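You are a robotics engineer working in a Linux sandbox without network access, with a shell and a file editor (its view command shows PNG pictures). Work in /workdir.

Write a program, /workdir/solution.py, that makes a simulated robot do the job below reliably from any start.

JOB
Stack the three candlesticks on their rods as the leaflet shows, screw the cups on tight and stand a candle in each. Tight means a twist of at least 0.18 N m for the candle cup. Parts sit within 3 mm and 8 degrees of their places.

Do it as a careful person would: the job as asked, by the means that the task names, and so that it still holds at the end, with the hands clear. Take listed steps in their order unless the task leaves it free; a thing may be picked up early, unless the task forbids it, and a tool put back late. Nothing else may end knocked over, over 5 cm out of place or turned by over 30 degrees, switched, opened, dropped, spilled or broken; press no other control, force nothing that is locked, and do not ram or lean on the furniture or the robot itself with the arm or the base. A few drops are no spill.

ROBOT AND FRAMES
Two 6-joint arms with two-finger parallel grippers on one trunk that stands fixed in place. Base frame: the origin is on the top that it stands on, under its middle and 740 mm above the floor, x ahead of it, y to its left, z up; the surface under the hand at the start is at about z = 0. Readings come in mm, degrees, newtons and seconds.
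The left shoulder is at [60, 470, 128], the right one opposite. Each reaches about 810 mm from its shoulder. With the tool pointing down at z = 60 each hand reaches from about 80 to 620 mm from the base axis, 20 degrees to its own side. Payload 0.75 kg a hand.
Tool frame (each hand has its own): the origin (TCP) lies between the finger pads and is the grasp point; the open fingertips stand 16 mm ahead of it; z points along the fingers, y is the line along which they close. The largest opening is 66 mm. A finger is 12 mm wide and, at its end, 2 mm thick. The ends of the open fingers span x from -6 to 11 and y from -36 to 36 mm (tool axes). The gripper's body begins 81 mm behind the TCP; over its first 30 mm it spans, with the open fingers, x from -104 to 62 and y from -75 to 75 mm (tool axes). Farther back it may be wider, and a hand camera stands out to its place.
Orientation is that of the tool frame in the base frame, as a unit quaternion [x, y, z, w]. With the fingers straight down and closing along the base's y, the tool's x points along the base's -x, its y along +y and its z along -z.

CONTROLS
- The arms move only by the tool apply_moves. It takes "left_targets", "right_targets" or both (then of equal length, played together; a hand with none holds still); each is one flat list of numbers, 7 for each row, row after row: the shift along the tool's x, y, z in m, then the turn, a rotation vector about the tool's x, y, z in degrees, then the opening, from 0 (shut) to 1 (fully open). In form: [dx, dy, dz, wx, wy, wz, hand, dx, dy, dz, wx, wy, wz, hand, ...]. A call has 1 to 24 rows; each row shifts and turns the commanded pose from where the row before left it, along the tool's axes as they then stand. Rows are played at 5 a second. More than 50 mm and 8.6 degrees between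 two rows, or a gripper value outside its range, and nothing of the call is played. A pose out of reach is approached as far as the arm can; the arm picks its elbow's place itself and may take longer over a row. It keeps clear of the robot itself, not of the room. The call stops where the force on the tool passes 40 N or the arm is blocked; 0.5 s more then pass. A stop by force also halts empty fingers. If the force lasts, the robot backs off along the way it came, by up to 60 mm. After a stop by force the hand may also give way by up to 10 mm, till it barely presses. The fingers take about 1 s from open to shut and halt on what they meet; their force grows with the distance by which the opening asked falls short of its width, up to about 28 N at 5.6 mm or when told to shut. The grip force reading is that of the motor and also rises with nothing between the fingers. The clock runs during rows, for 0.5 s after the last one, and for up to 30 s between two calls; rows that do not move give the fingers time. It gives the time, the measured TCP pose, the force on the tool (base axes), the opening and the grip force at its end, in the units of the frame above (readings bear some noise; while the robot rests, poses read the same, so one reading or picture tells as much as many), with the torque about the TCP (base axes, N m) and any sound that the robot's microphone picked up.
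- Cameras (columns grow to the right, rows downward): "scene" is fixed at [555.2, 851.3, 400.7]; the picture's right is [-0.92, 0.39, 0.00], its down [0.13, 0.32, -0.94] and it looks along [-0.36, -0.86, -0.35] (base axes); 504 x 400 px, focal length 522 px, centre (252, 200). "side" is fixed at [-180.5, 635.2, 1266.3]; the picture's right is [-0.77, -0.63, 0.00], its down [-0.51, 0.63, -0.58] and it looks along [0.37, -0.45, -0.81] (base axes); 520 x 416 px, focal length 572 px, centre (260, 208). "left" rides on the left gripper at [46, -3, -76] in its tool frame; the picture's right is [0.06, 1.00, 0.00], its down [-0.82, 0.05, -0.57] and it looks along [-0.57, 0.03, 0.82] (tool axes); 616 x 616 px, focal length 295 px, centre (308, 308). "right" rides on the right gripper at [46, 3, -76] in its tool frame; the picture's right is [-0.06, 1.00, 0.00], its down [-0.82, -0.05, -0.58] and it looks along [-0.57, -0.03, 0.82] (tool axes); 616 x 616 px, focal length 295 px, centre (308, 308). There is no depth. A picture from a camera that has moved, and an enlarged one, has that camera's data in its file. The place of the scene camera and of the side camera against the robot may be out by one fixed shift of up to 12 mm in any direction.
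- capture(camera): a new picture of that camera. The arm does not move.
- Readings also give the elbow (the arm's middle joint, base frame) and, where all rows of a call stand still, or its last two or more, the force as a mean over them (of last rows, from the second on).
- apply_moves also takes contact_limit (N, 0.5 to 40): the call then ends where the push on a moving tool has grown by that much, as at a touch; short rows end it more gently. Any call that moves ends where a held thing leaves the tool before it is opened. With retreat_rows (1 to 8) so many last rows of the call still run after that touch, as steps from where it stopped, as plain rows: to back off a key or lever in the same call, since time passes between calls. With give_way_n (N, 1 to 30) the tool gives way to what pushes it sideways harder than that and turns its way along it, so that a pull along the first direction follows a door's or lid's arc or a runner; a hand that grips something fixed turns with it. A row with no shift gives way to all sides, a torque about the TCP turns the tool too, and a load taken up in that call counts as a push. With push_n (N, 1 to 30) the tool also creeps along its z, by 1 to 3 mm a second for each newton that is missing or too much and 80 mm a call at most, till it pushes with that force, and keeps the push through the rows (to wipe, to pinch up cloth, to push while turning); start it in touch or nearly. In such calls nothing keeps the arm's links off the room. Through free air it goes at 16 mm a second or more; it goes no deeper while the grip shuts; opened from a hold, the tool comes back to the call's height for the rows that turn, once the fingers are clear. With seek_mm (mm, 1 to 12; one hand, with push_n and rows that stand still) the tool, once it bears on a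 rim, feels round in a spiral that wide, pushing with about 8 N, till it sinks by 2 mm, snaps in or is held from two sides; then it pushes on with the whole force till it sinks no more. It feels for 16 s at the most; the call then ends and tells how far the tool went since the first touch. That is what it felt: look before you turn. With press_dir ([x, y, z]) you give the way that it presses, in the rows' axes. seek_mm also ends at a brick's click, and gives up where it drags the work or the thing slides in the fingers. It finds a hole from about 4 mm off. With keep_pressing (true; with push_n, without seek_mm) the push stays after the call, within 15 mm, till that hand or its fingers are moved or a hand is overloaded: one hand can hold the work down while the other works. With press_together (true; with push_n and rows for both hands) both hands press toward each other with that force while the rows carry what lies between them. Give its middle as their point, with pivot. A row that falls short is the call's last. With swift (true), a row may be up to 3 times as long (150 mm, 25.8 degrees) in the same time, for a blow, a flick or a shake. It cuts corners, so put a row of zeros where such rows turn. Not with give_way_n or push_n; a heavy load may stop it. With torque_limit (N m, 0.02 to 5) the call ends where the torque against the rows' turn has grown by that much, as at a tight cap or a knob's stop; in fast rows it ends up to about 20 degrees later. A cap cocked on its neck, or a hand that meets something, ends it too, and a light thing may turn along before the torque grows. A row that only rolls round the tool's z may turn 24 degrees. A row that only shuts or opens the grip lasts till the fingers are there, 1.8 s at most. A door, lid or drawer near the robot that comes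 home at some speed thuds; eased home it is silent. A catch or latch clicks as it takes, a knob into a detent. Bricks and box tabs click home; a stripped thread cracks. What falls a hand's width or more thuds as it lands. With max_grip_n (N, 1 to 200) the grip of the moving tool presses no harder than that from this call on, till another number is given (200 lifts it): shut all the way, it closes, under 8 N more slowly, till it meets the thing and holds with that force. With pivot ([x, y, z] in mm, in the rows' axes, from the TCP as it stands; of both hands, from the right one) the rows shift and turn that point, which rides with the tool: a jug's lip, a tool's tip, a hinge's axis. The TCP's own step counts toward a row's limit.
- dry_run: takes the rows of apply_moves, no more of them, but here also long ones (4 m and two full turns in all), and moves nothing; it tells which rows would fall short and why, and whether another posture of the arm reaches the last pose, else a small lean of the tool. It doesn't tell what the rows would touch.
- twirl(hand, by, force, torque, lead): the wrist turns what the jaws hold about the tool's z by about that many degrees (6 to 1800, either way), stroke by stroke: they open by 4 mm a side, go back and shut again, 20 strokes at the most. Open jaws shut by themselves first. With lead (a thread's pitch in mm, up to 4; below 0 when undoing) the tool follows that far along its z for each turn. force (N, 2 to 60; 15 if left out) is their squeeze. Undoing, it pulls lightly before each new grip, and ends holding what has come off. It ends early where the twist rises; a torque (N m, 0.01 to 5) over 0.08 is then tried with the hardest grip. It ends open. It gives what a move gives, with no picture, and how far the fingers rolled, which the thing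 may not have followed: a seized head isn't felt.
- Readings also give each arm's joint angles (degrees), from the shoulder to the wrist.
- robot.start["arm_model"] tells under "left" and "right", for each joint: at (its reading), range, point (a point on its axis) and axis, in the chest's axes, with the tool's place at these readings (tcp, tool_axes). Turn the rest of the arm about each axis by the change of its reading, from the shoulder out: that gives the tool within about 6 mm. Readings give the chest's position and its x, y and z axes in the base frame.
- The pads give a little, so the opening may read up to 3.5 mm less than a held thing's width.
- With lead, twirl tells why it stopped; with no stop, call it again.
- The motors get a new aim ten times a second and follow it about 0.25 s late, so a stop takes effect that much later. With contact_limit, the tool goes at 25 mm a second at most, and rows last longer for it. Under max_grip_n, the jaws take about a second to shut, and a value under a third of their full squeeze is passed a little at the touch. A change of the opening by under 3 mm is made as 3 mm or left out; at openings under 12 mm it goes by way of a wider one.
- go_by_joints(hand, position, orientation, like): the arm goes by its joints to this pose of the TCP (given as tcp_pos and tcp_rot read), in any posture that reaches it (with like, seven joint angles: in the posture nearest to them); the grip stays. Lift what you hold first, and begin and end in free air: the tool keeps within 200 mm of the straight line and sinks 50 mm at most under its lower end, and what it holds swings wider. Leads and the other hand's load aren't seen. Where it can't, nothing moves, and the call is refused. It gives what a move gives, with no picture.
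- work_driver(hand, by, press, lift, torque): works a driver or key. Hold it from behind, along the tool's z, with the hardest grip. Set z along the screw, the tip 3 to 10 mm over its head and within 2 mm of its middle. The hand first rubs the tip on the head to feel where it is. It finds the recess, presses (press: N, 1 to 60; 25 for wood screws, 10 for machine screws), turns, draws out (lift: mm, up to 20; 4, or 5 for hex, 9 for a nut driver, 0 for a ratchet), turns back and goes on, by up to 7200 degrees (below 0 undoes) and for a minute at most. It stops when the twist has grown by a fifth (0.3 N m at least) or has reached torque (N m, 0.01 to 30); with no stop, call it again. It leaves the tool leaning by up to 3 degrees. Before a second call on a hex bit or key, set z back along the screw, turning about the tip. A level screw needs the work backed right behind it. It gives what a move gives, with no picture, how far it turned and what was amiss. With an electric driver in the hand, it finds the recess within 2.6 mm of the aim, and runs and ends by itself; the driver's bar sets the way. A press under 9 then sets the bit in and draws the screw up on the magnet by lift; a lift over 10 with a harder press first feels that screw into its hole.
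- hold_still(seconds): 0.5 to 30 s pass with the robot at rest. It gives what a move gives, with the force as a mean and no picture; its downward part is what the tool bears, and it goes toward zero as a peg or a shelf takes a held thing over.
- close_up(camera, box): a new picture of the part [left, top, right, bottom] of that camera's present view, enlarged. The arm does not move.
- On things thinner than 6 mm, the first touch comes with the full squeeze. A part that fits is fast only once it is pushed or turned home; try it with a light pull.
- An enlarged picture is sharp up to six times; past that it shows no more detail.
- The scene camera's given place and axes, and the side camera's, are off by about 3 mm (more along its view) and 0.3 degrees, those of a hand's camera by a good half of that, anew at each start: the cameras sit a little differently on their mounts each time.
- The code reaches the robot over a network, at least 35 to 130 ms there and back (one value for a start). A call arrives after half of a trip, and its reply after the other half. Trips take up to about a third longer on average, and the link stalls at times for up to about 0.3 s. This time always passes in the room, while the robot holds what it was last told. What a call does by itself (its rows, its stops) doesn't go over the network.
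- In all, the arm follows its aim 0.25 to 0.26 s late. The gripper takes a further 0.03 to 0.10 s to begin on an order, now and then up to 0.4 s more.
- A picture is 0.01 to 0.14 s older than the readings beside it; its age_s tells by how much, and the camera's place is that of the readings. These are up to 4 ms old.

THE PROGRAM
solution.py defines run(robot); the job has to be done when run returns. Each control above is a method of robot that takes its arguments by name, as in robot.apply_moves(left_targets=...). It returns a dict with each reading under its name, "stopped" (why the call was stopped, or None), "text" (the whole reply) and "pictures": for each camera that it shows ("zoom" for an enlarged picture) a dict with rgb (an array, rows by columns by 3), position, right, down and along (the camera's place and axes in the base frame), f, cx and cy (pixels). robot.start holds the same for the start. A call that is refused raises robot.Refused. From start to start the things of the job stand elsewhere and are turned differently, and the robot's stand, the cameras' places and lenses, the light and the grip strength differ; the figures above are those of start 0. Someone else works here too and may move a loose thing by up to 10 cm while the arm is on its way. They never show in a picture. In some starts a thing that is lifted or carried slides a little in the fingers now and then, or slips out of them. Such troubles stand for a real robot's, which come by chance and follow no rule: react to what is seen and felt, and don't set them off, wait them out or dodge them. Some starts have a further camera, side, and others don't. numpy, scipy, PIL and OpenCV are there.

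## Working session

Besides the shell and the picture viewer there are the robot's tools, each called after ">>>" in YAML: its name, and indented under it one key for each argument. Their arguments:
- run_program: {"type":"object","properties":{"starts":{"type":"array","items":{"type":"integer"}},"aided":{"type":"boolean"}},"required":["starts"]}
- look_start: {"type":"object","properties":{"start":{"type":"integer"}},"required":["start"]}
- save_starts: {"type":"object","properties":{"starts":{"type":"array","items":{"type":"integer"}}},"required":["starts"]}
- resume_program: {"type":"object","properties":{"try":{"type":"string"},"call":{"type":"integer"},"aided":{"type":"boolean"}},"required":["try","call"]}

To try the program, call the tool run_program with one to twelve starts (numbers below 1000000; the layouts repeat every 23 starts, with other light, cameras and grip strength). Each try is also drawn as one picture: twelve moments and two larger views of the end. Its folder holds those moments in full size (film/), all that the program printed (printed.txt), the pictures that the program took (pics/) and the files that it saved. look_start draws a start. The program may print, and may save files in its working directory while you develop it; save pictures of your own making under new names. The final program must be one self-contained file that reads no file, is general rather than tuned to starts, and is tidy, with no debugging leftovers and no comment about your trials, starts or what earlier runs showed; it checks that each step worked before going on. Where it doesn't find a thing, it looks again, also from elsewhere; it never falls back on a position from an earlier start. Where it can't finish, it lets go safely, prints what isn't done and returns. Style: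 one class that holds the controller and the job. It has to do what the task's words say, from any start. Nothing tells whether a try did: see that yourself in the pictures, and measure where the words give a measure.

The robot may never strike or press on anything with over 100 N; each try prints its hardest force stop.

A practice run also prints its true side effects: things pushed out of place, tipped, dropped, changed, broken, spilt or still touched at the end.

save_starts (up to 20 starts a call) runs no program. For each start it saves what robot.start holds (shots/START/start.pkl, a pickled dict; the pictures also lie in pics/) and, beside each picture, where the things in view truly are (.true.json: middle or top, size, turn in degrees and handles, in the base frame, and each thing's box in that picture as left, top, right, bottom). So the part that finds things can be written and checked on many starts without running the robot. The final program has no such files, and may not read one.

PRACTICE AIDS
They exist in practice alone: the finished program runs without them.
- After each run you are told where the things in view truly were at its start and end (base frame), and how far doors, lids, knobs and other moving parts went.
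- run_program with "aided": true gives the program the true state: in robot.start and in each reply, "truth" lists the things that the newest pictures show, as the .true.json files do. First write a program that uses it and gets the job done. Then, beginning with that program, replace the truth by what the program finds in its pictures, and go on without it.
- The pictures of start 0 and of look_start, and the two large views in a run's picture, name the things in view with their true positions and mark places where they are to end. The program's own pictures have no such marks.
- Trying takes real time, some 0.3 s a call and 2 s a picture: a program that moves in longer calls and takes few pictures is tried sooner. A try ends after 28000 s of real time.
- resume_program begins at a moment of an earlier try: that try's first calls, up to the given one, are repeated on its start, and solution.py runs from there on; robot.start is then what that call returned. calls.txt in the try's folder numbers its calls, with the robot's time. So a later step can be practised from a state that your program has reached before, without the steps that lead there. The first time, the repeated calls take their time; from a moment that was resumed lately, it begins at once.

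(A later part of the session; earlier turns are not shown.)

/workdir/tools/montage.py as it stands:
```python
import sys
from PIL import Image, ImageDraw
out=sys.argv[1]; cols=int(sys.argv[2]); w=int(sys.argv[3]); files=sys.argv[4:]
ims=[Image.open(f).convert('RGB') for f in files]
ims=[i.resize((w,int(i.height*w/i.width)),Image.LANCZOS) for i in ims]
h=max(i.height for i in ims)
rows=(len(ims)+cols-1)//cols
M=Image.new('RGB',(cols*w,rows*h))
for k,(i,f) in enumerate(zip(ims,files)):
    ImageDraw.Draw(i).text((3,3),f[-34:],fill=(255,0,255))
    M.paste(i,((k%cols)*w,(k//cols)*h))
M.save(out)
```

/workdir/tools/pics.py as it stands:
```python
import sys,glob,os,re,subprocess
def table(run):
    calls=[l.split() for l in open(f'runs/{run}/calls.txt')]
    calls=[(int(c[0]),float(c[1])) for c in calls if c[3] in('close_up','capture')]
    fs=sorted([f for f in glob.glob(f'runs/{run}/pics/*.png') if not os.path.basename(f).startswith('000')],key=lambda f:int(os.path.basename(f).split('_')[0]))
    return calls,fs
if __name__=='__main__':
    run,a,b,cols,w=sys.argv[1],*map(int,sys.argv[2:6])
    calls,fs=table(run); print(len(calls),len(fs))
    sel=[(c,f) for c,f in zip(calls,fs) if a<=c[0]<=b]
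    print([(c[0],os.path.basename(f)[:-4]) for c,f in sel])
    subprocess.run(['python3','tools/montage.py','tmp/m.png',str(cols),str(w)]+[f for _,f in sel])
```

View /workdir/tmp/ends060.png

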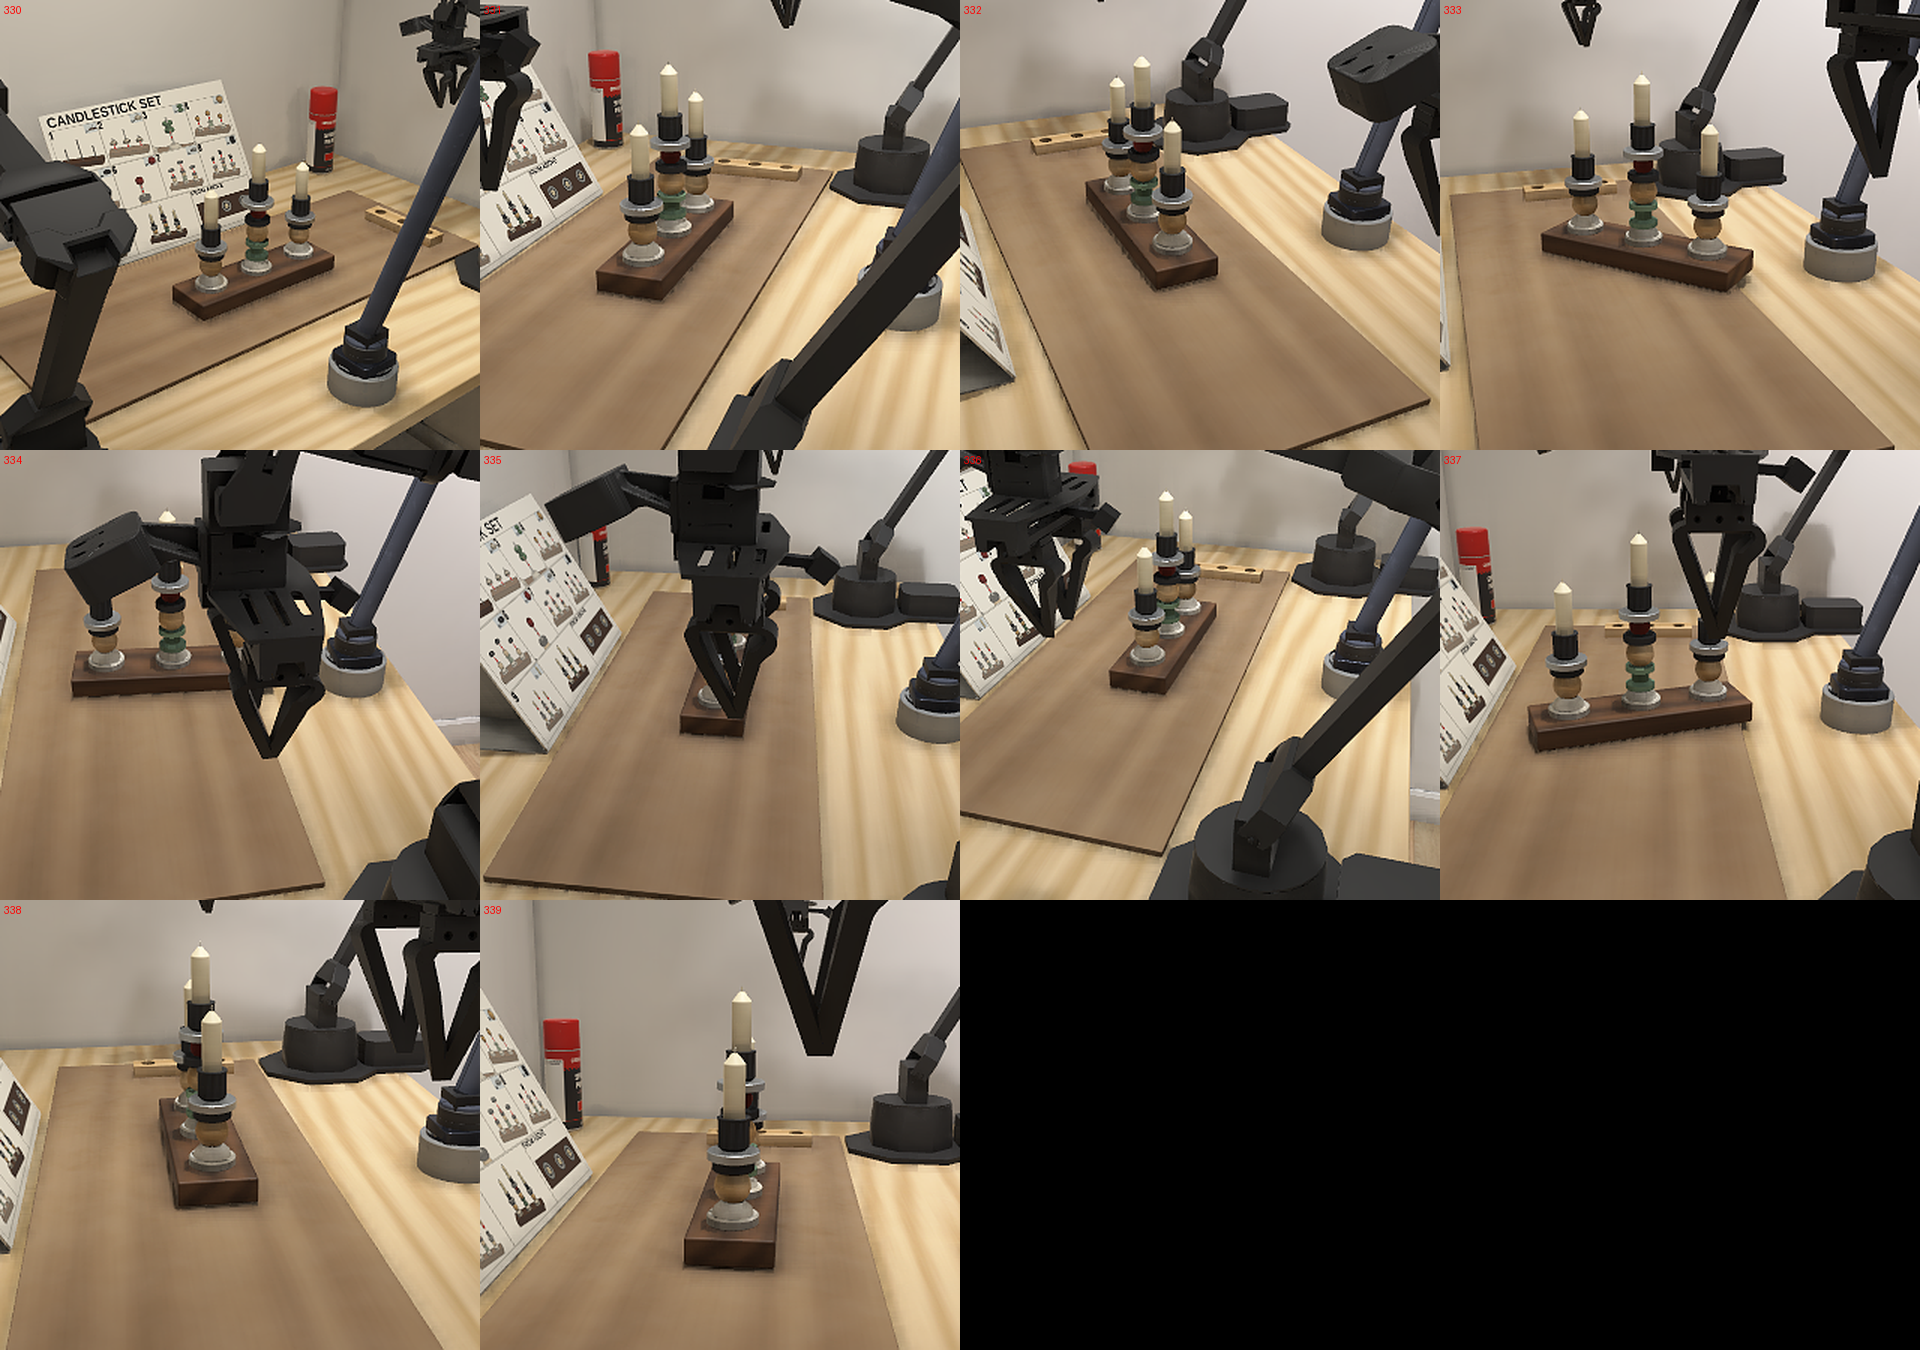

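```bash
cd /workdir; python3 tools/pics.py 060_start334 1045 1121 7 260; cp tmp/m.png tmp/m334.png; python3 tools/pics.py 060_start335 1025 1121 7 260; cp tmp/m.png tmp/m335.png; cmp solution.py runs/060_start339/solution.py && echo same; grep -n "^class \|^def " solution.py; grep -n -i "#.*\(trial\|start [0-9]\|run \|runs/\|earlier\|layout\|TODO\|debug\)" solution.py; grep -n "truth\|open(" solution.py; tail -6 solution.py
```

```text
365 365
[(1046, '1111_zoom'), (1048, '1113_zoom'), (1050, '1115_zoom'), (1054, '1119_zoom'), (1060, '1125_zoom'), (1062, '1127_zoom'), (1063, '1128_zoom'), (1071, '1136_zoom'), (1074, '1139_zoom'), (1080, '1145_zoom'), (1082, '1147_zoom'), (1083, '1148_zoom'), (1096, '1161_zoom'), (1099, '1164_zoom'), (1105, '1170_zoom'), (1107, '1173_zoom'), (1108, '1174_zoom'), (1119, '1185_zoom')]
391 391
[(1025, '1089_zoom'), (1031, '1095_zoom'), (1037, '1101_zoom'), (1039, '1103_zoom'), (1040, '1104_zoom'), (1053, '1117_zoom'), (1066, '1131_zoom'), (1072, '1137_zoom'), (1074, '1139_zoom'), (1080, '1145_zoom'), (1082, '1147_zoom'), (1088, '1153_zoom'), (1091, '1156_zoom'), (1097, '1162_zoom'), (1099, '1164_zoom'), (1105, '1170_zoom'), (1107, '1172_zoom'), (1108, '1173_zoom'), (1119, '1184_zoom')]
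same
71:def bored(outside):
77:def arc(radius, flat, rise, base, start):
128:def unit(v):
133:def cross(a, b):
137:def turn(axis, angle):
149:def frame(axis, toward=(1, 0.01, 0.02)):
156:def angle_between(a, b):
160:def swing(a, b):
165:def cone(axis, width, step):
174:def ring(count, span=360):
179:def facing_down(heading, lean=0.0):
184:def prism(centre, top, radius=0.0, size=(0, 0), yaw=0.0, slope=0.0):
193:def distances(points, prisms):
206:def within(section, r, z):
216:def contour(kind, polar, distance):
254:class CandlestickBuilder:
2082:def run(robot):
            print(f"Not done: {count} of {len(numbers)} in the step '{kind}'.")


def run(robot):
    cv2.setNumThreads(1)
    CandlestickBuilder(robot).build()
```

View /workdir/tmp/m334.png

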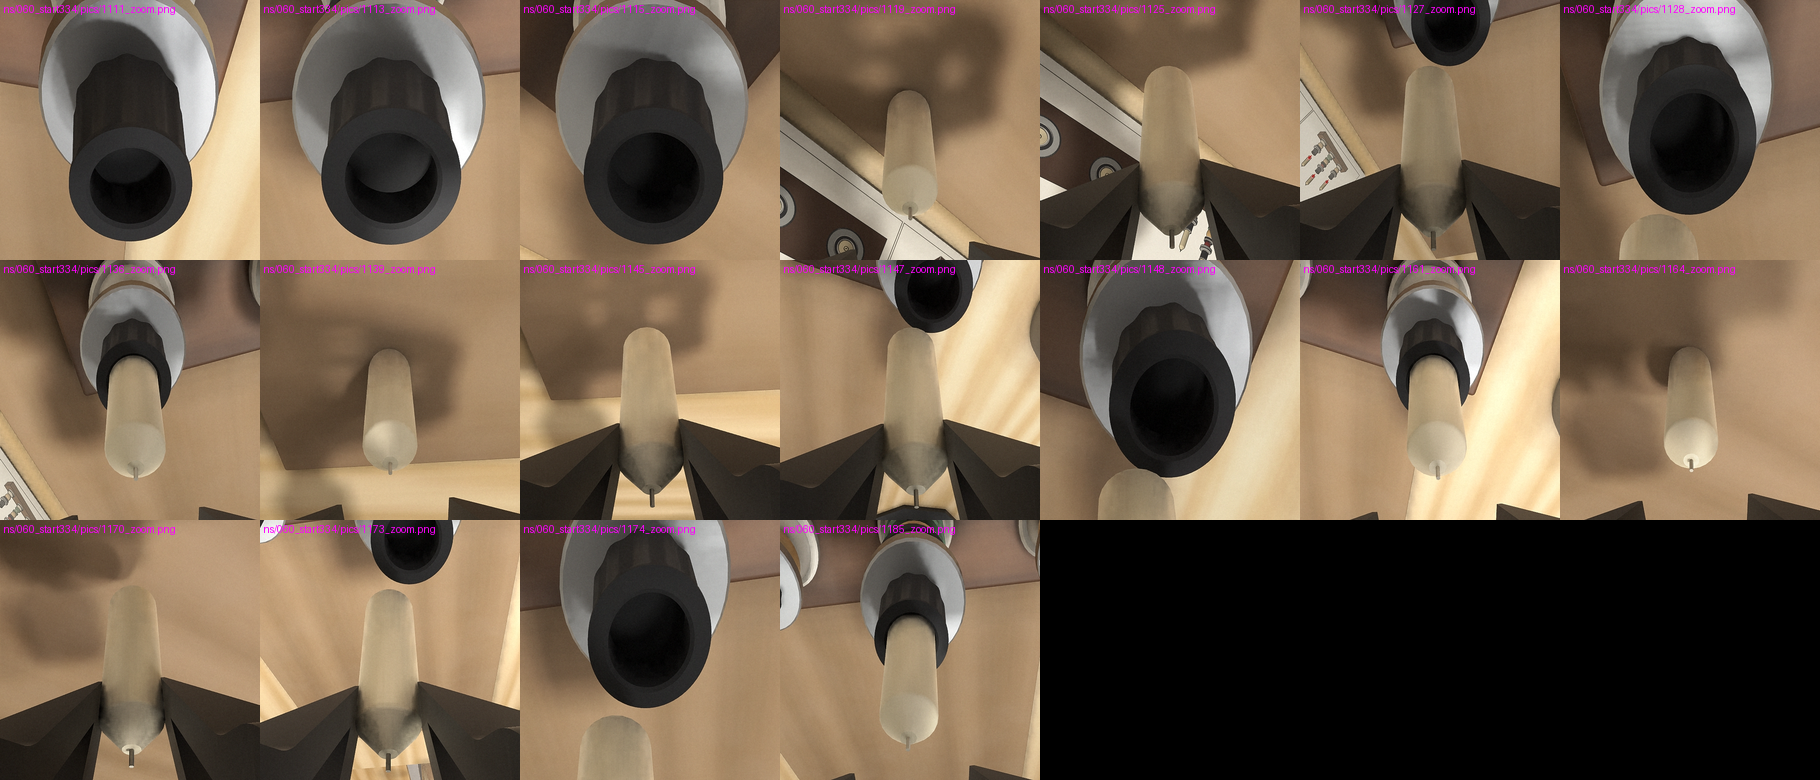

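View /workdir/tmp/m335.png

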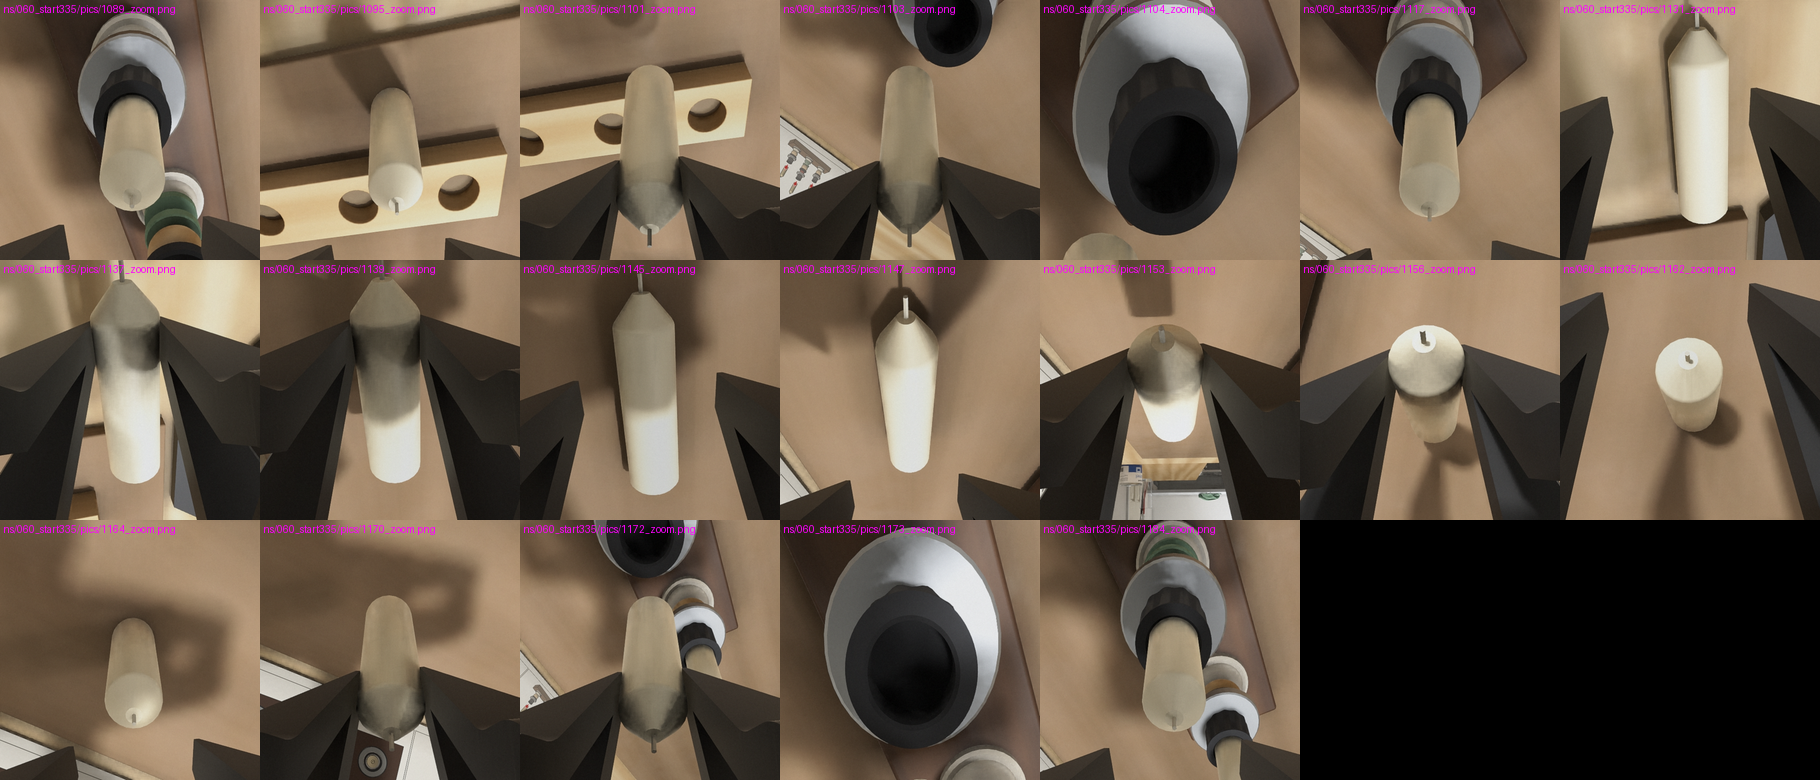

